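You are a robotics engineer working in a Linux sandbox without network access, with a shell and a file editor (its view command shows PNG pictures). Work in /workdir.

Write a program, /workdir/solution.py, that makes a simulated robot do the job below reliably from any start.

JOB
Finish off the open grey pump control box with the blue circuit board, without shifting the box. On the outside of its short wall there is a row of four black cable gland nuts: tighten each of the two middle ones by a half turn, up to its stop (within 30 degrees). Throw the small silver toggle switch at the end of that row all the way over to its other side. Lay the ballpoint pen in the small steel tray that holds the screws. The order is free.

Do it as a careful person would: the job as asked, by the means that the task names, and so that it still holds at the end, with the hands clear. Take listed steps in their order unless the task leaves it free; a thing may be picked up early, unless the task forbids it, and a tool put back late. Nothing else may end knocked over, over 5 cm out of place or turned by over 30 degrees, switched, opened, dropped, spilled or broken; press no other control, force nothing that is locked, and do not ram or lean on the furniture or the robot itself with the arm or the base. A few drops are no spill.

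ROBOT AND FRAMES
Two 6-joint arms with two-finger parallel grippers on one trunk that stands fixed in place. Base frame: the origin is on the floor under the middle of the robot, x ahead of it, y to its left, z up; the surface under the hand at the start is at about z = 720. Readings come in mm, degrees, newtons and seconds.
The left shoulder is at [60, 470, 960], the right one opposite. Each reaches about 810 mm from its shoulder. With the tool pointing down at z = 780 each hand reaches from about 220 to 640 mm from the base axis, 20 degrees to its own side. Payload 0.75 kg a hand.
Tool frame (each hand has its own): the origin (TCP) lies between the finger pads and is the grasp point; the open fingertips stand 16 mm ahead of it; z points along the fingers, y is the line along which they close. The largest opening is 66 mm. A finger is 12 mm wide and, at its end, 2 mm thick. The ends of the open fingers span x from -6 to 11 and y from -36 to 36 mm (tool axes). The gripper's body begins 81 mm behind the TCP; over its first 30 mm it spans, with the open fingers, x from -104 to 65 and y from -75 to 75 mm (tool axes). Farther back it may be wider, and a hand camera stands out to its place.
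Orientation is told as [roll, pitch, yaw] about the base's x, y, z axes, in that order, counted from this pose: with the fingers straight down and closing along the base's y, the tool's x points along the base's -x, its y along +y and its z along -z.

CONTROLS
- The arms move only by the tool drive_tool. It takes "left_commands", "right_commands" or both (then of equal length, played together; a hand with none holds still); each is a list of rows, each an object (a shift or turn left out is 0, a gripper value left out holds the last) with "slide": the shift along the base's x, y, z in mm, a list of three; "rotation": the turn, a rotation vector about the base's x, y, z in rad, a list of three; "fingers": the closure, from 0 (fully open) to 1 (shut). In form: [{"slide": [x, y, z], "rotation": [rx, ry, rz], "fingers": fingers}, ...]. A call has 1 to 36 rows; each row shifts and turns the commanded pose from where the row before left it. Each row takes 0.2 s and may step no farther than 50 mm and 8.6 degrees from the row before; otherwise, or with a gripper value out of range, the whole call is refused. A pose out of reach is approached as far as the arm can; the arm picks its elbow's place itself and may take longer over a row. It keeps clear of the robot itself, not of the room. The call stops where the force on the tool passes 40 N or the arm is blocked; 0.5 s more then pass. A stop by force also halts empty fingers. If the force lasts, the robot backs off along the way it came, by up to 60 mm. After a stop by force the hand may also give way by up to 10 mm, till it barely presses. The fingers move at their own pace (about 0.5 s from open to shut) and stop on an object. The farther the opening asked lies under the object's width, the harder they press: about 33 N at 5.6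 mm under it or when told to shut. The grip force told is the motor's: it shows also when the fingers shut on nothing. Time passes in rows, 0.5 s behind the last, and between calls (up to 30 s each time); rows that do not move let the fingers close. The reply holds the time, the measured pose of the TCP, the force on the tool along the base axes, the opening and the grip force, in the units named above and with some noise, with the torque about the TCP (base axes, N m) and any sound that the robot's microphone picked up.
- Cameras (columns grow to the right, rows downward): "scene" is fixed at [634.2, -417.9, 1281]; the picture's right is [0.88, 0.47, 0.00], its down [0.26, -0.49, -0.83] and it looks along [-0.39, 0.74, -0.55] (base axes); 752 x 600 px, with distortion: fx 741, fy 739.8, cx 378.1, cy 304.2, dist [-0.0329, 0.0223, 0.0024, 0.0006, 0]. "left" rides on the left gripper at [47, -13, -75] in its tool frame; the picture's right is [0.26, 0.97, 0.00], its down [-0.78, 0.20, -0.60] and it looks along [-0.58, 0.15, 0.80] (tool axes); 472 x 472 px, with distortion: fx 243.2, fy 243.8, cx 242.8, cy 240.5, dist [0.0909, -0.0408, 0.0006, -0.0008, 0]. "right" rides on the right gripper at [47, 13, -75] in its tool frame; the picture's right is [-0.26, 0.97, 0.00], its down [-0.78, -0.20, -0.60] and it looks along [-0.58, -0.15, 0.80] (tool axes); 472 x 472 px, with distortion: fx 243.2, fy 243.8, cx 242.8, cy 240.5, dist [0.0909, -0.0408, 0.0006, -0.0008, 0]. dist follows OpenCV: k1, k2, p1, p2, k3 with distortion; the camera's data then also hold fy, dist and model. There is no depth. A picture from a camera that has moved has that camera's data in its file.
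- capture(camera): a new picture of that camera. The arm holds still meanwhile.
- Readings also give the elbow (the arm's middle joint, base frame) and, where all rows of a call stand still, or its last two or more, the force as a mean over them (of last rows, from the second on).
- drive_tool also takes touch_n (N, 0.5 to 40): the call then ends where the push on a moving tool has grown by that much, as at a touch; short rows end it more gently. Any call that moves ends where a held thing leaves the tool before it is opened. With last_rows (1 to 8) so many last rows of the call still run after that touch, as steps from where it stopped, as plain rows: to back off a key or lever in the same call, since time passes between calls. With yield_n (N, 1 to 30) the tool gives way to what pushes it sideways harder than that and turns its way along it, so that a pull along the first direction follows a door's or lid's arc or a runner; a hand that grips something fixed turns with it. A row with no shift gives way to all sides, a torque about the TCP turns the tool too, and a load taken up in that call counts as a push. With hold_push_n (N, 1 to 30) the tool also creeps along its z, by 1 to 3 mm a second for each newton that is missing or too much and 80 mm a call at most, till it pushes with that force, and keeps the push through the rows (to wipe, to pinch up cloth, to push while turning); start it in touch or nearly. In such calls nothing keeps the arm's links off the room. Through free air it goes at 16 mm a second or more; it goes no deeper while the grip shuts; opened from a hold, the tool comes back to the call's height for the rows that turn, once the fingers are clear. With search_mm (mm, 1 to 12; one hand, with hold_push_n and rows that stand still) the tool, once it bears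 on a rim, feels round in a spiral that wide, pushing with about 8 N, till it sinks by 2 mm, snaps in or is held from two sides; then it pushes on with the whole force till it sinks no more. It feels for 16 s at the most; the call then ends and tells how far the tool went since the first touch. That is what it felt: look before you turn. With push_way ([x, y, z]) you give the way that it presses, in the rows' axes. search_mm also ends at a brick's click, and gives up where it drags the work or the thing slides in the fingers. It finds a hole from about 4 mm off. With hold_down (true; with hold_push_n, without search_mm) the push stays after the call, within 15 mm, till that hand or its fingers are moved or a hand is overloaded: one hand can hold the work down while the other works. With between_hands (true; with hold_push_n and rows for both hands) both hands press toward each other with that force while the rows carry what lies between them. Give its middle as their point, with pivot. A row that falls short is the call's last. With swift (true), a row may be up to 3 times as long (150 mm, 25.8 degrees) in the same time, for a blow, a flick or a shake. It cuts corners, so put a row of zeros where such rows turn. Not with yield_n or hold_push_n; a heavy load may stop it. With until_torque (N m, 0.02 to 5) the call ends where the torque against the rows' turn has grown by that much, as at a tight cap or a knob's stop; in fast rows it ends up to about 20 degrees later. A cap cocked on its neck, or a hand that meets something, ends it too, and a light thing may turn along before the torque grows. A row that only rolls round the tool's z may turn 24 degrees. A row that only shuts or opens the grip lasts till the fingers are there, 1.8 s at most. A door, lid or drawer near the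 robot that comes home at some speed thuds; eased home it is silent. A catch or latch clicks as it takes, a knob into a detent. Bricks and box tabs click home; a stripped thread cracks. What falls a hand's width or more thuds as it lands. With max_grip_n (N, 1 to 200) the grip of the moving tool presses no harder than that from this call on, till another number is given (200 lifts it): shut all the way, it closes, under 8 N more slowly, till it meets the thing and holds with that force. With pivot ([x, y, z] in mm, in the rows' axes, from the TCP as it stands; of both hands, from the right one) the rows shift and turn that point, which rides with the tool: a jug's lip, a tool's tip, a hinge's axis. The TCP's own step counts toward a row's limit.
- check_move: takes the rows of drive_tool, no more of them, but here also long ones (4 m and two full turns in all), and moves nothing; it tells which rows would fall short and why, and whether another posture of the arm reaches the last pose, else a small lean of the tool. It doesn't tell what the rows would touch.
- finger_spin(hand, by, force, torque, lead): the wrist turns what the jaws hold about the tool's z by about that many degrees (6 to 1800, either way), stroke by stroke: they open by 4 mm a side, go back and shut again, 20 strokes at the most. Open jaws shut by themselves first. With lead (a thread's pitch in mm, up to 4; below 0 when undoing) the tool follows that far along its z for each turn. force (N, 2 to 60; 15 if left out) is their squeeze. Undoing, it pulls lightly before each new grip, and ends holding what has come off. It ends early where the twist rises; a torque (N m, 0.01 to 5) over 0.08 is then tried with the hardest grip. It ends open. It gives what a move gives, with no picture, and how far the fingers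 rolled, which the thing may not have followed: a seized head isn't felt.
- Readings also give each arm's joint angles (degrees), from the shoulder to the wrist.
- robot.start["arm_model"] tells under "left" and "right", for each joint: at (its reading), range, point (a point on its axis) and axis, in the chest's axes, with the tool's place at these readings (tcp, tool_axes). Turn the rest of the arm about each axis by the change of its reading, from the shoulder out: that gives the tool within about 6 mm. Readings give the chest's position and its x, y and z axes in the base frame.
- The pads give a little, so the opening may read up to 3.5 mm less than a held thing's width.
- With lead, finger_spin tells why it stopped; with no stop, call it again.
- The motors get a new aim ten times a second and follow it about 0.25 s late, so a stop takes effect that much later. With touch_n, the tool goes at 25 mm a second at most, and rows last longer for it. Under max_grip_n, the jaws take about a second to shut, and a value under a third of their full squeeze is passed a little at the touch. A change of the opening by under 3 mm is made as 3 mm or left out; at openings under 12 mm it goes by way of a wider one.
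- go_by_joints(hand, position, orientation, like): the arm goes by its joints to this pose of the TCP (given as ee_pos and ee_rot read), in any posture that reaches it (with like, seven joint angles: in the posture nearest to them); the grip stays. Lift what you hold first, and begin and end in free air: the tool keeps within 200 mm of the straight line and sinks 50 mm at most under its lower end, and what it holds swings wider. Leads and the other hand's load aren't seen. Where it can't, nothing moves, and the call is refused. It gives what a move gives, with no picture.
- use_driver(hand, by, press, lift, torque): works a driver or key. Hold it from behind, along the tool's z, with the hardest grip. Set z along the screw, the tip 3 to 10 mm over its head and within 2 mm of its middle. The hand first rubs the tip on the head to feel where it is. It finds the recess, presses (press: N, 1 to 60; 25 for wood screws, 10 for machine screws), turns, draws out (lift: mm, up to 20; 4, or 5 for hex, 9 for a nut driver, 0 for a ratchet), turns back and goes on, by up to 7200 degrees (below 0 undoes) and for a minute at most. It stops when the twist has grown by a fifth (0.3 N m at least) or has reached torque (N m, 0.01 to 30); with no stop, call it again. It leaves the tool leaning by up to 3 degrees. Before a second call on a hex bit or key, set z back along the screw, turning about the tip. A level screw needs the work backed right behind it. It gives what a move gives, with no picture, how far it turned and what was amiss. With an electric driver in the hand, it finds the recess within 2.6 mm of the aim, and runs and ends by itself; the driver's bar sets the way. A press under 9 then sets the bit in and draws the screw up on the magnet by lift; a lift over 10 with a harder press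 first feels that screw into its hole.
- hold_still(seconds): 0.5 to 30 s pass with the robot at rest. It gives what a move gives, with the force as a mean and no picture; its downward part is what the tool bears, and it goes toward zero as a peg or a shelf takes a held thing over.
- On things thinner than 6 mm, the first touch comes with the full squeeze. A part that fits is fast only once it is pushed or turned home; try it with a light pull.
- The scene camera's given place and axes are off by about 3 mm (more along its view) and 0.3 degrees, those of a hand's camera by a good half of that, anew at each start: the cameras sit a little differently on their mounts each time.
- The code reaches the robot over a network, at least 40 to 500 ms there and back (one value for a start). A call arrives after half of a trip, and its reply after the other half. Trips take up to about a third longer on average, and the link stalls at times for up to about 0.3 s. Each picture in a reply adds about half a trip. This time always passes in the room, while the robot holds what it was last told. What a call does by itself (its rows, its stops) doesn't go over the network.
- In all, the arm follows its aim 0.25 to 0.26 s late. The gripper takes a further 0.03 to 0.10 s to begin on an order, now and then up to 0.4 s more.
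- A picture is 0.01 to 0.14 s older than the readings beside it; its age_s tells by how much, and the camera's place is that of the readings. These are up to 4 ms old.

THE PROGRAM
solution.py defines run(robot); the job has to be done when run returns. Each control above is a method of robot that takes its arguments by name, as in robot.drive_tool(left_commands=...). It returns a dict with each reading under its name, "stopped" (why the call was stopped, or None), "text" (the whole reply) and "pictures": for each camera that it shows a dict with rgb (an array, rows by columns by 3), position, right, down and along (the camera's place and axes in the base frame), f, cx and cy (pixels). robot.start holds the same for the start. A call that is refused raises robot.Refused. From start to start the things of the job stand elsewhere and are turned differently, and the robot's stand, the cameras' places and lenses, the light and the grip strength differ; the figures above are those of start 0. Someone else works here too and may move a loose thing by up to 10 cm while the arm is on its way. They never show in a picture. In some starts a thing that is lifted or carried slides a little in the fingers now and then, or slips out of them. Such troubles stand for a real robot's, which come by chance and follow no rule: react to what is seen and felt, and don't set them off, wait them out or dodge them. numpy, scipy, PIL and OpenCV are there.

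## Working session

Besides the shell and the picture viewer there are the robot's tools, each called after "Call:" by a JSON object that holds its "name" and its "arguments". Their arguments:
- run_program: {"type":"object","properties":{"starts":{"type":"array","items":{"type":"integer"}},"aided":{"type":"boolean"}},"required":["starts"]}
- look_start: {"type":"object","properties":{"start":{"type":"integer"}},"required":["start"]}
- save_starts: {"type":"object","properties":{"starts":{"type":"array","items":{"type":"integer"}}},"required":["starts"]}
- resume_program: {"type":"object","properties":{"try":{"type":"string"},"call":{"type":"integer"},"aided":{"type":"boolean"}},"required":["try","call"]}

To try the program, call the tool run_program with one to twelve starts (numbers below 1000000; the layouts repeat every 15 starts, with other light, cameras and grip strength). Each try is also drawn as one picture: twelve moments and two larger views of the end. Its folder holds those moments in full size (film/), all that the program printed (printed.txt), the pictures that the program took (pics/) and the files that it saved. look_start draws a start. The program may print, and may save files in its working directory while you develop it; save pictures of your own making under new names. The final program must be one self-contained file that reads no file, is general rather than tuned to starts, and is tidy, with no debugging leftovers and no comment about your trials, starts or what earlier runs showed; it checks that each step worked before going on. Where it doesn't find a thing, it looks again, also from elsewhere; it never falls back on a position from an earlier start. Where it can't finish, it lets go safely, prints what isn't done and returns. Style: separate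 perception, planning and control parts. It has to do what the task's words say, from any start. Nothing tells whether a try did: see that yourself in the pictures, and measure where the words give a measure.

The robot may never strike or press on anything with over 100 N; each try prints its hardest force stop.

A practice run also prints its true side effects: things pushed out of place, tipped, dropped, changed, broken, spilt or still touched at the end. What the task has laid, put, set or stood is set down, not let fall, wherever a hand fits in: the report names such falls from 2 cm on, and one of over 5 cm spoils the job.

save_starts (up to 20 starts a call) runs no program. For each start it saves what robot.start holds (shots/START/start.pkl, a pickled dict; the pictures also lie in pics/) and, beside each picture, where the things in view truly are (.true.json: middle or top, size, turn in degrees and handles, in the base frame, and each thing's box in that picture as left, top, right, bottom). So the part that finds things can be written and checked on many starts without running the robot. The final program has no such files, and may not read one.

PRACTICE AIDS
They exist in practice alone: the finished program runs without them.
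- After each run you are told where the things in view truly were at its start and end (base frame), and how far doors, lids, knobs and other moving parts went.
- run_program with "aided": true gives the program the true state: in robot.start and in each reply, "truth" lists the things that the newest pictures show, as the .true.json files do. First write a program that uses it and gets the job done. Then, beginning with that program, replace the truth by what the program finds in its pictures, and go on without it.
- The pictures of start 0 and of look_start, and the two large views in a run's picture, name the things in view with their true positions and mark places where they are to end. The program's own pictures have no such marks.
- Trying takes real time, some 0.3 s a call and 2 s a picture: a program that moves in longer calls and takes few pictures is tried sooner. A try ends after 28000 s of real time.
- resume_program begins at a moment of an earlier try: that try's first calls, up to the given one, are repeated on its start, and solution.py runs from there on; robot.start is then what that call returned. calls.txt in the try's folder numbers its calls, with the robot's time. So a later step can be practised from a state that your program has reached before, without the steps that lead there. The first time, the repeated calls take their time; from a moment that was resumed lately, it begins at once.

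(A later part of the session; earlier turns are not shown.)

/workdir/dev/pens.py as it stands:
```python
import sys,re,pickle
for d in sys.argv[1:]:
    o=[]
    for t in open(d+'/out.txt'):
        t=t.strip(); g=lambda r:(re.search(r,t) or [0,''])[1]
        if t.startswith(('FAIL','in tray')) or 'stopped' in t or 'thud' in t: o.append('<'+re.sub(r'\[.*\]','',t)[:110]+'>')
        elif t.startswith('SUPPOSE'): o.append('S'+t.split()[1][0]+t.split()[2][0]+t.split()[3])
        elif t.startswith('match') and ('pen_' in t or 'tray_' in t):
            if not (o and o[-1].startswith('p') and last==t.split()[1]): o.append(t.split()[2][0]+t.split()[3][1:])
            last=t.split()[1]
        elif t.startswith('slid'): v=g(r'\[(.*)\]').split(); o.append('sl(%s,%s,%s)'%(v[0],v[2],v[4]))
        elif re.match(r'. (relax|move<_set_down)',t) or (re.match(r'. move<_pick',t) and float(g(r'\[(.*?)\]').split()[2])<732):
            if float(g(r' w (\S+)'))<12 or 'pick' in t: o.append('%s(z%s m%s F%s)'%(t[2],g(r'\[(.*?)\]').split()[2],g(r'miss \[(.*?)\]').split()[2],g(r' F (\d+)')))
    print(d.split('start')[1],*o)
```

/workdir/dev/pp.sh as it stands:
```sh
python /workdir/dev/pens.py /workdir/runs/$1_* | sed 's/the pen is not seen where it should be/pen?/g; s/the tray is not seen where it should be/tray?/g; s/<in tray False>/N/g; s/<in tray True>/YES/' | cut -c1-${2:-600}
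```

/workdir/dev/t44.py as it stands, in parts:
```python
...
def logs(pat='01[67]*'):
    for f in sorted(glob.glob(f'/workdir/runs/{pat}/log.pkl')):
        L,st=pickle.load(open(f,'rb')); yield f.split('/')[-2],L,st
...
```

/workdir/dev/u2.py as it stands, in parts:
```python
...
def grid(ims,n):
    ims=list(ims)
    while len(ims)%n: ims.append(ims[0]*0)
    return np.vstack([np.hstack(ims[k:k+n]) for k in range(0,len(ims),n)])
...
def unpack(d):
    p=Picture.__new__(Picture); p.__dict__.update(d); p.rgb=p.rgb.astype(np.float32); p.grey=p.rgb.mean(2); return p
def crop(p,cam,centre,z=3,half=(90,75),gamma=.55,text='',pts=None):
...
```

Call:
{"name": "run_program", "arguments": {"starts": [103,118,163,178,193,208], "aided": true}}

```text
start 103: the program ran to its end; ended at 272 s after 78 calls; force stops 0; side effects: none; picture: runs/027_start103/film.png
truly, at the start (base frame, mm): ballpoint pen middle [227.0, -241.0, 724.0], turned -59.0 degrees; screw tray middle [361.0, 92.0, 728.0], turned 126.0 degrees; pump gland nut middle [542.0, -92.0, 767.0], turned to 0.0 degrees (shut 0.0, open 180.0); solar gland nut middle [552.0, -58.0, 767.0], turned to 0.0 degrees (shut 0.0, open 180.0); mode switch middle [556.0, -15.0, 784.0], turned to -25.0 degrees (shut -25.0, open 25.0); knurled cover screw middle [351.0, 89.0, 728.0], turned 175.0 degrees; knurled cover screw middle [332.0, 75.0, 728.0], turned 175.0 degrees; knurled cover screw middle [369.0, 102.0, 728.0], turned 175.0 degrees; knurled cover screw middle [388.0, 116.0, 728.0], turned 175.0 degrees; minus array plug middle [501.0, -180.0, 729.0], turned 171.0 degrees; sensor gland nut middle [539.0, -124.0, 767.0], turned to 0.0 degrees (shut 0.0, open 180.0); plus array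 plug middle [469.0, -421.0, 729.0], turned 0.0 degrees; black array lead middle [467.0, 182.0, 723.0]; speed knob middle [642.0, -161.0, 773.0], turned to 0.0 degrees (shut 0.0, open 270.0); battery gland nut middle [559.0, -34.0, 767.0], turned to 0.0 degrees (shut 0.0, open 180.0); timer knob middle [674.0, -167.0, 773.0], turned to 0.0 degrees (shut 0.0, open 270.0)
truly, at the end (base frame, mm): ballpoint pen middle [386.0, 97.0, 736.0], turned -130.0 degrees; screw tray middle [361.0, 92.0, 728.0], turned 126.0 degrees; pump gland nut middle [542.0, -92.0, 767.0], turned to 0.0 degrees (shut 0.0, open 180.0); solar gland nut middle [552.0, -58.0, 767.0], turned to 0.0 degrees (shut 0.0, open 180.0); mode switch middle [556.0, -15.0, 784.0], turned to -25.0 degrees (shut -25.0, open 25.0); plus array plug middle [469.0, -421.0, 729.0], turned 0.0 degrees; W fork lug middle [498.0, 255.0, 724.0], turned -33.0 degrees; P+ fork lug middle [525.0, -555.0, 724.0], turned 114.0 degrees; V fork lug middle [530.0, 255.0, 724.0], turned -27.0 degrees; black array lead middle [467.0, 182.0, 723.0]; knurled cover screw middle [388.0, 116.0, 728.0], turned 175.0 degrees; U fork lug middle [562.0, 255.0, 724.0], turned -22.0 degrees; minus array plug middle [501.0, -180.0, 729.0], turned 171.0 degrees
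truly, parts that move: pump gland nut turns from 0 (shut) to 180 (open) degrees: 0 at the start, 0 to 0 on the way, 0 at the end; solar gland nut turns from 0 (shut) to 180 (open) degrees: 0 at the start, 0 to 0 on the way, 0 at the end; mode switch turns from -25 (shut) to 25 (open) degrees: -25 at the start, -25 to -25 on the way, -25 at the end; sensor gland nut turns from 0 (shut) to 180 (open) degrees: 0 at the start, 0 to 0 on the way, 0 at the end; speed knob turns from 0 (shut) to 270 (open) degrees: 0 at the start, 0 to 0 on the way, 0 at the end; battery gland nut turns from 0 (shut) to 180 (open) degrees: 0 at the start, 0 to 0 on the way, 0 at the end; timer knob turns from 0 (shut) to 270 (open) degrees: 0 at the start, 0 to 0 on the way, 0 at the end

start 118: the program ran to its end; ended at 140 s after 51 calls; force stops 0; side effects: none; picture: runs/027_start118/film.png
truly, at the start (base frame, mm): ballpoint pen middle [227.0, -241.0, 724.0], turned -59.0 degrees; screw tray middle [361.0, 92.0, 728.0], turned 126.0 degrees; pump gland nut middle [542.0, -92.0, 767.0], turned to 0.0 degrees (shut 0.0, open 180.0); solar gland nut middle [552.0, -58.0, 767.0], turned to 0.0 degrees (shut 0.0, open 180.0); mode switch middle [556.0, -15.0, 784.0], turned to -25.0 degrees (shut -25.0, open 25.0); knurled cover screw middle [351.0, 89.0, 728.0], turned 175.0 degrees; knurled cover screw middle [369.0, 102.0, 728.0], turned 175.0 degrees; knurled cover screw middle [332.0, 75.0, 728.0], turned 175.0 degrees; minus array plug middle [501.0, -180.0, 729.0], turned 171.0 degrees; knurled cover screw middle [388.0, 116.0, 728.0], turned 175.0 degrees; sensor gland nut middle [539.0, -124.0, 767.0], turned to 0.0 degrees (shut 0.0, open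 180.0); plus array plug middle [469.0, -421.0, 729.0], turned 0.0 degrees; black array lead middle [467.0, 182.0, 723.0]; speed knob middle [642.0, -161.0, 773.0], turned to 0.0 degrees (shut 0.0, open 270.0); battery gland nut middle [559.0, -34.0, 767.0], turned to 0.0 degrees (shut 0.0, open 180.0); W fork lug middle [498.0, 255.0, 724.0], turned -33.0 degrees
truly, at the end (base frame, mm): ballpoint pen middle [390.0, 98.0, 737.0], turned -129.0 degrees; screw tray middle [361.0, 92.0, 728.0], turned 126.0 degrees; pump gland nut middle [542.0, -92.0, 767.0], turned to 0.0 degrees (shut 0.0, open 180.0); solar gland nut middle [552.0, -58.0, 767.0], turned to 0.0 degrees (shut 0.0, open 180.0); mode switch middle [556.0, -15.0, 784.0], turned to -25.0 degrees (shut -25.0, open 25.0); plus array plug middle [469.0, -421.0, 729.0], turned 0.0 degrees; W fork lug middle [498.0, 255.0, 724.0], turned -33.0 degrees; P+ fork lug middle [525.0, -555.0, 724.0], turned 114.0 degrees; V fork lug middle [530.0, 255.0, 724.0], turned -27.0 degrees; black array lead middle [467.0, 182.0, 723.0]; minus array plug middle [501.0, -180.0, 729.0], turned 171.0 degrees; knurled cover screw middle [388.0, 116.0, 728.0], turned 175.0 degrees; U fork lug middle [562.0, 255.0, 724.0], turned -22.0 degrees
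truly, parts that move: pump gland nut turns from 0 (shut) to 180 (open) degrees: 0 at the start, 0 to 0 on the way, 0 at the end; solar gland nut turns from 0 (shut) to 180 (open) degrees: 0 at the start, 0 to 0 on the way, 0 at the end; mode switch turns from -25 (shut) to 25 (open) degrees: -25 at the start, -25 to -25 on the way, -25 at the end; sensor gland nut turns from 0 (shut) to 180 (open) degrees: 0 at the start, 0 to 0 on the way, 0 at the end; speed knob turns from 0 (shut) to 270 (open) degrees: 0 at the start, 0 to 0 on the way, 0 at the end; battery gland nut turns from 0 (shut) to 180 (open) degrees: 0 at the start, 0 to 0 on the way, 0 at the end; B- terminal screw turns from 0 (shut) to 360 (open) degrees: 0 at the start, 0 to 0 on the way, 0 at the end; P+ terminal screw turns from 0 (shut) to 360 (open) degrees: 0 at the start, 0 to 0 on the way, 0 at the end

start 163: the program ran to its end; ended at 142 s after 47 calls; force stops 0; side effects: none; picture: runs/027_start163/film.png
truly, at the start (base frame, mm): ballpoint pen middle [227.0, -241.0, 724.0], turned -59.0 degrees; screw tray middle [361.0, 92.0, 728.0], turned 126.0 degrees; pump gland nut middle [542.0, -93.0, 767.0], turned to 0.0 degrees (shut 0.0, open 180.0); solar gland nut middle [552.0, -58.0, 767.0], turned to 0.0 degrees (shut 0.0, open 180.0); mode switch middle [556.0, -15.0, 784.0], turned to -25.0 degrees (shut -25.0, open 25.0); knurled cover screw middle [351.0, 89.0, 728.0], turned 175.0 degrees; knurled cover screw middle [369.0, 102.0, 728.0], turned 175.0 degrees; knurled cover screw middle [332.0, 75.0, 728.0], turned 175.0 degrees; knurled cover screw middle [388.0, 116.0, 728.0], turned 175.0 degrees; sensor gland nut middle [539.0, -124.0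, 767.0], turned to 0.0 degrees (shut 0.0, open 180.0); minus array plug middle [501.0, -180.0, 729.0], turned 171.0 degrees; black array lead middle [467.0, 182.0, 723.0]; COM2 terminal screw middle [610.0, -132.0, 766.0], turned to 0.0 degrees (shut 0.0, open 360.0); battery gland nut middle [559.0, -34.0, 767.0], turned to 0.0 degrees (shut 0.0, open 180.0); COM1 terminal screw middle [612.0, -123.0, 766.0], turned to 0.0 degrees (shut 0.0, open 360.0); WELL terminal screw middle [614.0, -113.0, 766.0], turned to 0.0 degrees (shut 0.0, open 360.0)
truly, at the end (base frame, mm): ballpoint pen middle [387.0, 98.0, 736.0], turned -130.0 degrees; screw tray middle [361.0, 92.0, 728.0], turned 126.0 degrees; pump gland nut middle [542.0, -93.0, 767.0], turned to 0.0 degrees (shut 0.0, open 180.0); solar gland nut middle [552.0, -58.0, 767.0], turned to 0.0 degrees (shut 0.0, open 180.0); mode switch middle [556.0, -15.0, 784.0], turned to -25.0 degrees (shut -25.0, open 25.0); plus array plug middle [468.0, -421.0, 729.0], turned 0.0 degrees; W fork lug middle [498.0, 255.0, 724.0], turned -33.0 degrees; P+ fork lug middle [525.0, -555.0, 724.0], turned 114.0 degrees; V fork lug middle [530.0, 255.0, 724.0], turned -27.0 degrees; black array lead middle [467.0, 182.0, 723.0]; minus array plug middle [501.0, -180.0, 729.0], turned 171.0 degrees; knurled cover screw middle [388.0, 116.0, 728.0], turned 175.0 degrees; U fork lug middle [562.0, 255.0, 724.0], turned -22.0 degrees
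truly, parts that move: pump gland nut turns from 0 (shut) to 180 (open) degrees: 0 at the start, 0 to 0 on the way, 0 at the end; solar gland nut turns from 0 (shut) to 180 (open) degrees: 0 at the start, 0 to 0 on the way, 0 at the end; mode switch turns from -25 (shut) to 25 (open) degrees: -25 at the start, -25 to -25 on the way, -25 at the end; sensor gland nut turns from 0 (shut) to 180 (open) degrees: 0 at the start, 0 to 0 on the way, 0 at the end; COM2 terminal screw turns from 0 (shut) to 360 (open) degrees: 0 at the start, 0 to 0 on the way, 0 at the end; battery gland nut turns from 0 (shut) to 180 (open) degrees: 0 at the start, 0 to 0 on the way, 0 at the end; COM1 terminal screw turns from 0 (shut) to 360 (open) degrees: 0 at the start, 0 to 0 on the way, 0 at the end; WELL terminal screw turns from 0 (shut) to 360 (open) degrees: 0 at the start, 0 to 0 on the way, 0 at the end

start 178: the program ran to its end; ended at 140 s after 51 calls; force stops 0; side effects: none; picture: runs/027_start178/film.png
truly, at the start (base frame, mm): ballpoint pen middle [227.0, -241.0, 724.0], turned -59.0 degrees; screw tray middle [361.0, 92.0, 728.0], turned 126.0 degrees; pump gland nut middle [542.0, -93.0, 767.0], turned to 0.0 degrees (shut 0.0, open 180.0); solar gland nut middle [552.0, -58.0, 767.0], turned to 0.0 degrees (shut 0.0, open 180.0); mode switch middle [556.0, -15.0, 784.0], turned to -25.0 degrees (shut -25.0, open 25.0); minus array plug middle [501.0, -180.0, 729.0], turned 171.0 degrees; sensor gland nut middle [539.0, -124.0, 767.0], turned to 0.0 degrees (shut 0.0, open 180.0); knurled cover screw middle [332.0, 75.0, 728.0], turned 175.0 degrees; knurled cover screw middle [351.0, 89.0, 728.0], turned 175.0 degrees; knurled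 cover screw middle [369.0, 102.0, 728.0], turned 175.0 degrees; knurled cover screw middle [388.0, 116.0, 728.0], turned 175.0 degrees; TANK terminal screw middle [608.0, -141.0, 766.0], turned to 0.0 degrees (shut 0.0, open 360.0); COM2 terminal screw middle [610.0, -132.0, 766.0], turned to 0.0 degrees (shut 0.0, open 360.0); COM1 terminal screw middle [612.0, -123.0, 766.0], turned to 0.0 degrees (shut 0.0, open 360.0); battery gland nut middle [559.0, -34.0, 767.0], turned to 0.0 degrees (shut 0.0, open 180.0); WELL terminal screw middle [614.0, -113.0, 766.0], turned to 0.0 degrees (shut 0.0, open 360.0)
truly, at the end (base frame, mm): ballpoint pen middle [391.0, 98.0, 737.0], turned -130.0 degrees; screw tray middle [361.0, 92.0, 728.0], turned 126.0 degrees; pump gland nut middle [542.0, -93.0, 767.0], turned to 0.0 degrees (shut 0.0, open 180.0); solar gland nut middle [552.0, -58.0, 767.0], turned to 0.0 degrees (shut 0.0, open 180.0); mode switch middle [556.0, -15.0, 784.0], turned to -25.0 degrees (shut -25.0, open 25.0); plus array plug middle [468.0, -421.0, 729.0], turned 0.0 degrees; W fork lug middle [498.0, 255.0, 724.0], turned -33.0 degrees; V fork lug middle [530.0, 255.0, 724.0], turned -27.0 degrees; black array lead middle [467.0, 182.0, 723.0]; knurled cover screw middle [388.0, 116.0, 728.0], turned 175.0 degrees; U fork lug middle [562.0, 255.0, 724.0], turned -22.0 degrees; minus array plug middle [501.0, -180.0, 729.0], turned 171.0 degrees
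truly, parts that move: pump gland nut turns from 0 (shut) to 180 (open) degrees: 0 at the start, 0 to 0 on the way, 0 at the end; solar gland nut turns from 0 (shut) to 180 (open) degrees: 0 at the start, 0 to 0 on the way, 0 at the end; mode switch turns from -25 (shut) to 25 (open) degrees: -25 at the start, -25 to -25 on the way, -25 at the end; sensor gland nut turns from 0 (shut) to 180 (open) degrees: 0 at the start, 0 to 0 on the way, 0 at the end; TANK terminal screw turns from 0 (shut) to 360 (open) degrees: 0 at the start, 0 to 0 on the way, 0 at the end; COM2 terminal screw turns from 0 (shut) to 360 (open) degrees: 0 at the start, 0 to 0 on the way, 0 at the end; COM1 terminal screw turns from 0 (shut) to 360 (open) degrees: 0 at the start, 0 to 0 on the way, 0 at the end; battery gland nut turns from 0 (shut) to 180 (open) degrees: 0 at the start, 0 to 0 on the way, 0 at the end

start 193: the program ran to its end; ended at 163 s after 55 calls; force stops 0; side effects: none; picture: runs/027_start193/film.png
truly, at the start (base frame, mm): ballpoint pen middle [227.0, -241.0, 724.0], turned -59.0 degrees; screw tray middle [361.0, 92.0, 728.0], turned 126.0 degrees; pump gland nut middle [542.0, -93.0, 767.0], turned to 0.0 degrees (shut 0.0, open 180.0); solar gland nut middle [552.0, -58.0, 767.0], turned to 0.0 degrees (shut 0.0, open 180.0); mode switch middle [556.0, -15.0, 784.0], turned to -25.0 degrees (shut -25.0, open 25.0); plus array plug middle [468.0, -421.0, 729.0], turned 0.0 degrees; minus array plug middle [501.0, -180.0, 729.0], turned 171.0 degrees; sensor gland nut middle [539.0, -124.0, 767.0], turned to 0.0 degrees (shut 0.0, open 180.0); TANK terminal screw middle [608.0, -141.0, 766.0], turned to 0.0 degrees (shut 0.0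, open 360.0); speed knob middle [642.0, -161.0, 773.0], turned to 0.0 degrees (shut 0.0, open 270.0); COM2 terminal screw middle [610.0, -132.0, 766.0], turned to 0.0 degrees (shut 0.0, open 360.0); COM1 terminal screw middle [612.0, -123.0, 766.0], turned to 0.0 degrees (shut 0.0, open 360.0); timer knob middle [674.0, -168.0, 773.0], turned to 0.0 degrees (shut 0.0, open 270.0); WELL terminal screw middle [614.0, -113.0, 766.0], turned to 0.0 degrees (shut 0.0, open 360.0); knurled cover screw middle [332.0, 75.0, 728.0], turned 175.0 degrees; knurled cover screw middle [351.0, 89.0, 728.0], turned 175.0 degrees
truly, at the end (base frame, mm): ballpoint pen middle [353.0, 73.0, 735.0], turned -158.0 degrees; screw tray middle [361.0, 92.0, 728.0], turned 126.0 degrees; pump gland nut middle [542.0, -93.0, 767.0], turned to 0.0 degrees (shut 0.0, open 180.0); solar gland nut middle [552.0, -58.0, 767.0], turned to 0.0 degrees (shut 0.0, open 180.0); mode switch middle [556.0, -15.0, 784.0], turned to -25.0 degrees (shut -25.0, open 25.0); plus array plug middle [468.0, -421.0, 729.0], turned 0.0 degrees; W fork lug middle [498.0, 255.0, 724.0], turned -33.0 degrees; P+ fork lug middle [525.0, -555.0, 724.0], turned 114.0 degrees; V fork lug middle [530.0, 255.0, 724.0], turned -27.0 degrees; black array lead middle [467.0, 182.0, 723.0]; knurled cover screw middle [388.0, 116.0, 728.0], turned 175.0 degrees; U fork lug middle [562.0, 255.0, 724.0], turned -22.0 degrees; minus array plug middle [501.0, -180.0, 729.0], turned 171.0 degrees
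truly, parts that move: pump gland nut turns from 0 (shut) to 180 (open) degrees: 0 at the start, 0 to 0 on the way, 0 at the end; solar gland nut turns from 0 (shut) to 180 (open) degrees: 0 at the start, 0 to 0 on the way, 0 at the end; mode switch turns from -25 (shut) to 25 (open) degrees: -25 at the start, -25 to -25 on the way, -25 at the end; sensor gland nut turns from 0 (shut) to 180 (open) degrees: 0 at the start, 0 to 0 on the way, 0 at the end; TANK terminal screw turns from 0 (shut) to 360 (open) degrees: 0 at the start, 0 to 0 on the way, 0 at the end; speed knob turns from 0 (shut) to 270 (open) degrees: 0 at the start, 0 to 0 on the way, 0 at the end; COM2 terminal screw turns from 0 (shut) to 360 (open) degrees: 0 at the start, 0 to 0 on the way, 0 at the end; COM1 terminal screw turns from 0 (shut) to 360 (open) degrees: 0 at the start, 0 to 0 on the way, 0 at the end

start 208: the program ran to its end; ended at 121 s after 47 calls; force stops 0; side effects: none; picture: runs/027_start208/film.png
truly, at the start (base frame, mm): ballpoint pen middle [227.0, -241.0, 724.0], turned -59.0 degrees; screw tray middle [361.0, 92.0, 728.0], turned 126.0 degrees; pump gland nut middle [542.0, -92.0, 767.0], turned to 0.0 degrees (shut 0.0, open 180.0); solar gland nut middle [552.0, -58.0, 767.0], turned to 0.0 degrees (shut 0.0, open 180.0); mode switch middle [556.0, -15.0, 784.0], turned to -25.0 degrees (shut -25.0, open 25.0); minus array plug middle [501.0, -180.0, 729.0], turned 171.0 degrees; knurled cover screw middle [351.0, 89.0, 728.0], turned 175.0 degrees; knurled cover screw middle [369.0, 102.0, 728.0], turned 175.0 degrees; knurled cover screw middle [332.0, 75.0, 728.0], turned 175.0 degrees; knurled cover screw middle [388.0,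 116.0, 728.0], turned 175.0 degrees; plus array plug middle [469.0, -421.0, 729.0], turned 0.0 degrees; sensor gland nut middle [539.0, -124.0, 767.0], turned to 0.0 degrees (shut 0.0, open 180.0); black array lead middle [467.0, 182.0, 723.0]; TANK terminal screw middle [608.0, -141.0, 766.0], turned to 0.0 degrees (shut 0.0, open 360.0); COM2 terminal screw middle [610.0, -132.0, 766.0], turned to 0.0 degrees (shut 0.0, open 360.0); COM1 terminal screw middle [612.0, -123.0, 766.0], turned to 0.0 degrees (shut 0.0, open 360.0)
truly, at the end (base frame, mm): ballpoint pen middle [387.0, 100.0, 736.0], turned -130.0 degrees; screw tray middle [361.0, 92.0, 728.0], turned 126.0 degrees; pump gland nut middle [542.0, -92.0, 767.0], turned to 0.0 degrees (shut 0.0, open 180.0); solar gland nut middle [552.0, -58.0, 767.0], turned to 0.0 degrees (shut 0.0, open 180.0); mode switch middle [556.0, -15.0, 784.0], turned to -25.0 degrees (shut -25.0, open 25.0); plus array plug middle [469.0, -421.0, 729.0], turned 0.0 degrees; W fork lug middle [498.0, 255.0, 724.0], turned -33.0 degrees; V fork lug middle [530.0, 255.0, 724.0], turned -27.0 degrees; black array lead middle [467.0, 182.0, 723.0]; minus array plug middle [501.0, -180.0, 729.0], turned 171.0 degrees; knurled cover screw middle [388.0, 116.0, 728.0], turned 175.0 degrees; U fork lug middle [562.0, 255.0, 724.0], turned -22.0 degrees
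truly, parts that move: pump gland nut turns from 0 (shut) to 180 (open) degrees: 0 at the start, 0 to 0 on the way, 0 at the end; solar gland nut turns from 0 (shut) to 180 (open) degrees: 0 at the start, 0 to 0 on the way, 0 at the end; mode switch turns from -25 (shut) to 25 (open) degrees: -25 at the start, -25 to -25 on the way, -25 at the end; sensor gland nut turns from 0 (shut) to 180 (open) degrees: 0 at the start, 0 to 0 on the way, 0 at the end; TANK terminal screw turns from 0 (shut) to 360 (open) degrees: 0 at the start, 0 to 0 on the way, 0 at the end; COM2 terminal screw turns from 0 (shut) to 360 (open) degrees: 0 at the start, 0 to 0 on the way, 0 at the end; COM1 terminal screw turns from 0 (shut) to 360 (open) degrees: 0 at the start, 0 to 0 on the way, 0 at the end; battery gland nut turns from 0 (shut) to 180 (open) degrees: 0 at the start, 0 to 0 on the way, 0 at the end
```

```bash
cd /workdir; bash dev/pp.sh 027 900; cat runs/027_*/printed.txt
```

```text
103 Sbs0.51 Sts0.63 t.92 Spr1.05 p.69 p.67 t.62 p.85 p.85 p.76 p.73 m(z724.4 m1.6 F11) r(z724.6 m0.3 F3) m(z723.2 m0.4 F3) r(z723.4 m0.2 F1) t.71 p.81 sl(-1.2,-0.8,2.1) t.73 p.82 sl(-0.,-0.4,-0.4) t.68 m(z741.2 m3.4 F12) r(z741. m-0.2 F10) t.55 t.88 p.34 YES
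118 Sbs0.57 Sts0.69 Sps1.2 t.96 p.42 p.63 t.87 p.59 p.55 p.55 p.5 m(z728.9 m5.5 F20) r(z729.3 m0.4 F5) m(z727.3 m3.9 F13) r(z727.5 m0.2 F2) t.78 p.83 sl(-1.7,1.,-3.4) t.74 p.84 sl(0.,0.9,-1.1) t.7 m(z738.1 m4.9 F14) r(z738.3 m0.2 F2) t.92 t.92 p.59 YES
163 Sbs0.55 Sts0.67 Sps1.37 t.94 p.68 p.68 t.82 p.76 p.78 p.7 p.68 m(z728.9 m5.5 F21) r(z729.4 m0.5 F2) m(z727. m3.6 F16) r(z727.3 m0.3 F1) t.74 p.79 sl(-2.3,1.3,-1.8) t.72 p.86 sl(0.2,0.7,0.) t.67 m(z737. m3.8 F7) r(z737.1 m0.1 F6) t.9 t.9 p.6 YES
178 Sbs0.58 Sts0.7 Sps1.21 t.89 p.64 p.63 t.92 p.62 p.6 p.66 p.69 m(z728.7 m5.5 F17) r(z729.3 m0.5 F1) m(z726.8 m3.6 F14) r(z727.4 m0.5 F1) t.86 p.75 sl(-2.,-0.2,-3.1) t.83 p.79 sl(0.2,1.1,-0.9) t.85 m(z738. m3.6 F2) r(z739.3 m1.3 F13) t.88 t.86 p.52 YES
193 Sbs0.52 Sts0.69 t.95 Spr1.27 p.7 p.73 t.84 p.8 p.81 p.77 p.69 m(z727.2 m3.8 F14) r(z727.5 m0.3 F4) m(z725.3 m1.9 F7) r(z725.4 m0.2 F0) t.67 p.72 sl(-1.1,-1.4,-0.6) t.73 p.72 sl(0.,-0.,0.) t.74 m(z741.2 m2.9 F3) r(z741.5 m0.3 F0) t.93 t.91 p.62 YES
208 Sbs0.52 Sts0.61 Sps1.23 t.89 p.64 p.62 t.87 p.71 p.7 p.6 p.66 m(z729. m5.7 F18) r(z729.3 m0.3 F1) m(z727.4 m4.1 F17) r(z727.5 m0.2 F1) t.65 p.75 sl(-3.3,-1.5,-2.6) t.65 p.82 sl(0.2,1.5,-1.6) t.65 m(z739.5 m4.4 F5) r(z740. m0.5 F6) t.85 t.84 p.49 YES
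```

View /workdir/runs/027_start178/film.png

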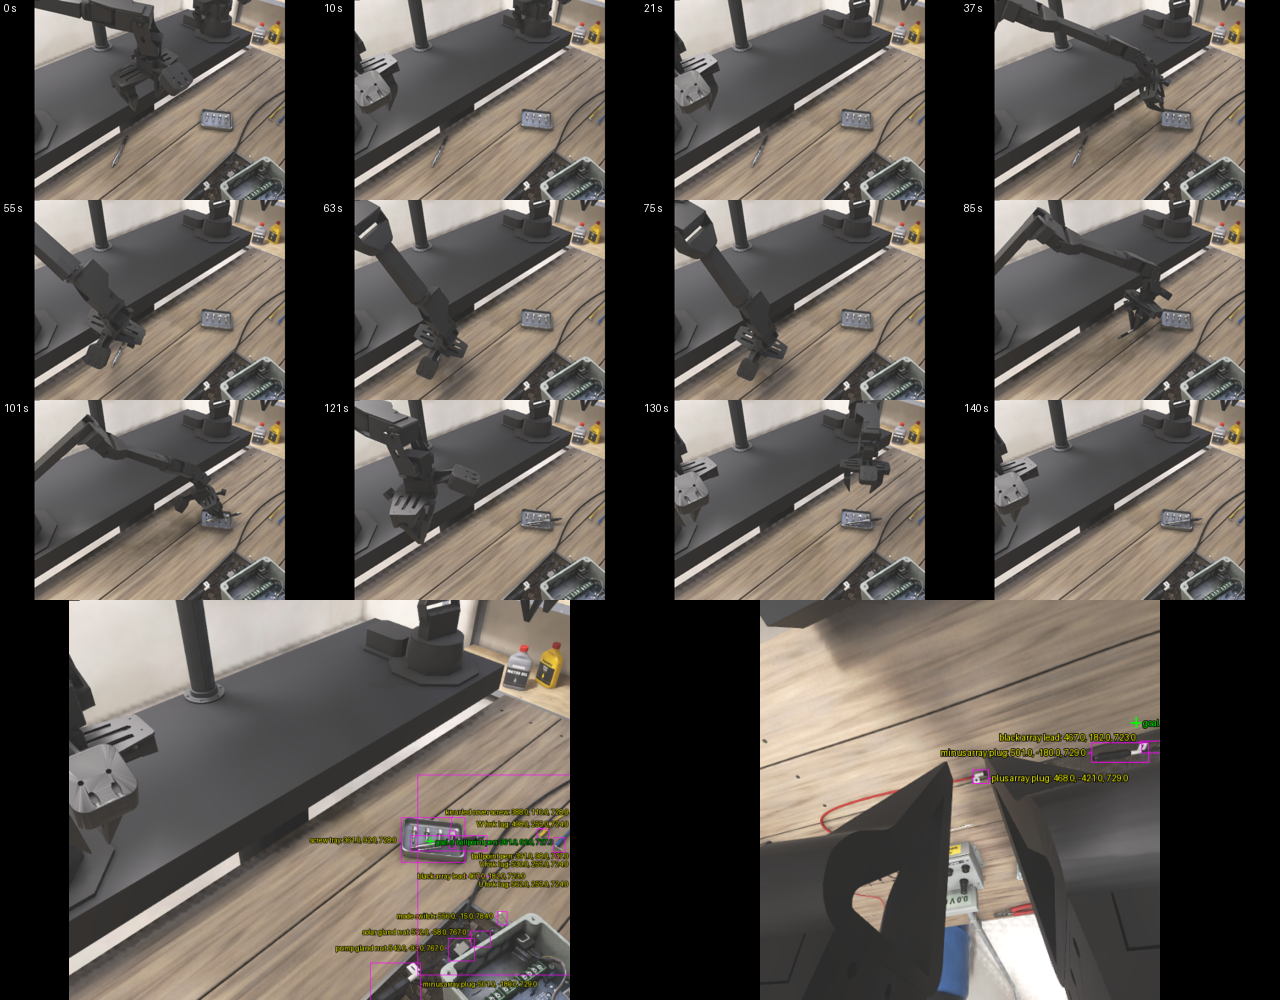

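```bash
cd /workdir; cat src/c_models.py; cat > dev/t84.py <<'EOF'
from t44 import *
ims=[]
for name,L,st in logs(sys.argv[1]):
    c=[l for l in L if 'tray' in l['fits']]
    l=c[-1]; p=unpack(l['p']); ims.append(crop(p,l['fits']['tray'],[0,0,0],1.5,(110,110),.8,name[4:]))
cv2.imwrite('/workdir/v/t84.png',grid(ims,3 if len(ims)<7 else 4))
EOF
cd dev; python3 t84.py '027*'
```

```text
# ======================================================================================
# Perception: the fingers and the box
# ======================================================================================

GLAND_ROW = np.array([-12.0, 20.0, 0.0])


def finger_outline(picture, _camera):
    edges = []
    for side in (-1, 1):
        def corner(back, index):
            return finger_section(side, picture.opening, back)[index]

        for start, end, count in ((corner(0, 0) + 2 * X_AXIS, corner(0, 2) - 2 * X_AXIS, 12),
                                  (corner(50, 0), corner(3, 0), 28),
                                  (corner(2, 3), corner(24, 3), 24)):
            edges.append(straight_edge(*(start, end)[::side], count))
    return joined(edges)


def ring(gland, out, radius, angles):
    """Points round a gland's axis, so far out from the wall; angles run clockwise from the top."""
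    angles = np.radians(angles)
    return np.c_[np.full(len(angles), -out), gland.y - radius * np.sin(angles), radius * np.cos(angles)]


@functools.lru_cache(maxsize=None)
def gland_bodies(gland):
    """Flange, nut and dome as convex sets of corners; the nut, which turns, is taken as round."""
    sixths, circle = np.arange(0, 360, 60), np.arange(0, 360, 10)
    radius = gland.flats / 2
    bends = np.radians(np.linspace(0, 90, 6))
    return [np.vstack([ring(gland, out, gland.flange_radius, sixths) for out in (0, FLANGE_THICKNESS)]),
            np.vstack([ring(gland, out, 1.04 * radius, circle) for out in (HEX_START, gland.hex_end)]),
            np.vstack([ring(gland, gland.hex_end + (gland.length - gland.hex_end) * np.sin(bend),
                            gland.nose_radius + (radius - 0.4 - gland.nose_radius) * np.cos(bend),
                            circle) for bend in bends])]


def silhouettes(picture, camera, groups):
    """For groups of convex bodies, the part of each body's silhouette that stands free."""
    bodies = [(number, body) for number, group in enumerate(groups) for body in group]
    hulls = []
    for _, body in bodies:
        pixels = picture.project(camera, body)
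        order = cv2.convexHull(pixels.astype(np.float32), returnPoints=False).ravel()
        sides = np.roll(pixels[order], -1, 0) - pixels[order]
        hulls.append((body[order], pixels[order], sides, unit(np.c_[sides[:, 1], -sides[:, 0]])))
    outlines = []
    for own, (corners, pixels, sides, _) in enumerate(hulls):
        lengths = np.linalg.norm(sides, axis=1)
        marks = np.r_[0, np.cumsum(lengths)]
        stops = np.arange(1, marks[-1], max(2.5, marks[-1] / 200))
        k = np.searchsorted(marks, stops) - 1
        part = ((stops - marks[k]) / lengths[k])[:, None]
        places, free = pixels[k] + sides[k] * part, np.ones(len(k), bool)
        for other, (_, rim, _, normals) in enumerate(hulls):
            if other != own:
                gap = 0 if bodies[other][0] == bodies[own][0] else 2.5
                free &= np.max(places @ normals.T - np.sum(rim * normals, axis=1), axis=1) > gap
        runs = (np.roll(corners, -1, 0) - corners)[k]
        outlines.append(subset(Outline(corners[k] + runs * part, unit(runs), np.ones(len(k), bool)), free))
    return outlines


def in_sight(eye, points, glands):
    """Which of the points none of these glands hides from the eye."""
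    free = np.ones(points.shape[:-1], bool)
    for gland in glands:
        for start, end, radius in gland_slices(gland):
            for out in (start, end):
                part = (-out - eye[0]) / (points[..., 0] - eye[0])
                passing = eye + (points - eye) * part[..., None]
                free &= (part > 1) | (np.hypot(passing[..., 1] - gland.y, passing[..., 2]) > radius + 1)
    return free


def wall_outline(eye):
    """The edges of the box's shell that the glands do not hide from the eye."""
    top = RIM_X[0] + (RIM_WIDTH if eye[2] > RIM_Z else 0)
    edges = [straight_edge([3.8, 95, -29.7], [3.8, -45, -29.7], 36),
             straight_edge([top, -40, RIM_Z], [top, 90, RIM_Z], 36)]
    if eye[2] > RIM_Z + 10:
        edges.append(straight_edge([RIM_X[1], -45, RIM_Z], [RIM_X[1], 95, RIM_Z], 20, False))
        edges += [straight_edge([20, y, RIM_Z], [255, y, RIM_Z], 15, False) for y in RIM_Y]
    outline = joined(edges)
    return subset(outline, in_sight(eye, outline.points, GLANDS))


def gland_outline(picture, camera):
    return joined(silhouettes(picture, camera, [gland_bodies(gland) for gland in GLANDS]))


def box_outline(picture, camera):
    return joined([gland_outline(picture, camera), wall_outline(camera[:3, 3])])


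def nut_angle(picture, camera, gland):
    """The direction of a nut's flats, modulo 60, or None if the picture does not tell.

    Each flat is even in brightness and in ribbing, so the right angle explains most of the
    variation round the nut.
    """
    eye = camera[:3, 3]
    around = np.degrees(np.arctan2(gland.y - eye[1], eye[2])) + np.arange(-62, 62, 0.5)
    outs = np.linspace(HEX_START + 2.5, gland.hex_end - 3.5, 8)
    others = [other for other in GLANDS if other != gland]
    band = np.array([ring(gland, out, 0.53 * gland.flats, around) for out in outs])
    seen = np.all(in_sight(eye, band, others) & picture.shows(picture.project(camera, band)), axis=0)
    if seen.sum() < 130 or np.hypot(eye[1] - gland.y, eye[2]) < -0.4 * (eye[0] + HEX_START):
        return None
    angles, costs = np.arange(60), []
    for angle in angles:
        off_flat = wrap(around - angle, 60)
        radii = gland.flats / 2 / np.cos(np.radians(off_flat))
        surface = np.array([ring(gland, out, radii, around) for out in outs])
        profile = np.median(np.log(picture.brightness(picture.project(camera, surface)) + 5), axis=0)
        level = median_filter(uniform_filter1d(profile, 5), 21)
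        ribbing = median_filter(np.abs(profile - uniform_filter1d(profile, 11)), 31)
        features = np.c_[level, 5 * ribbing][seen]
        flats = np.round((around - angle)[seen] / 60)
        costs.append(sum(np.abs(features[flats == k] - np.median(features[flats == k], axis=0)).sum()
                         for k in np.unique(flats)))
    best = np.argmin(costs)
    rival = np.min(np.array(costs)[np.abs(wrap(angles - best, 60)) >= 12])
    return best if costs[best] < 0.8 * rival else None


LEVER_POSITIONS = np.linspace(1.2 * DOWN, 1.2 * UP, 25)


def lever_evidence(picture, camera):
    """For each of LEVER_POSITIONS, how clearly the picture shows both long edges of the lever."""
    lengths = np.linspace(6, TOGGLE_LENGTH - 4, 14)[:, None]
    radii = np.interp(lengths, [0, TOGGLE_LENGTH - 4], [0.6 * TOGGLE_RADIUS, TOGGLE_RADIUS])
    evidence = []
    for position in LEVER_POSITIONS:
        axis = toggle_lever(position)[:3, 2]
        across = unit(np.cross(axis, TOGGLE_PIVOT - camera[:3, 3]))
        middles = TOGGLE_PIVOT + lengths * axis + np.linspace(-1.2, 1.2, 9)[:, None, None] * across
        inner, outer = (np.log(10 + picture.brightness(picture.project(
            camera, [middles + side * (radii + margin) * across for side in (-1, 1)])))
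            for margin in (-0.7, 0.7))
        evidence.append(np.sqrt(np.minimum(np.abs(inner - outer), 0.3).mean(2).prod(0)).max())
    return np.array(evidence)
```

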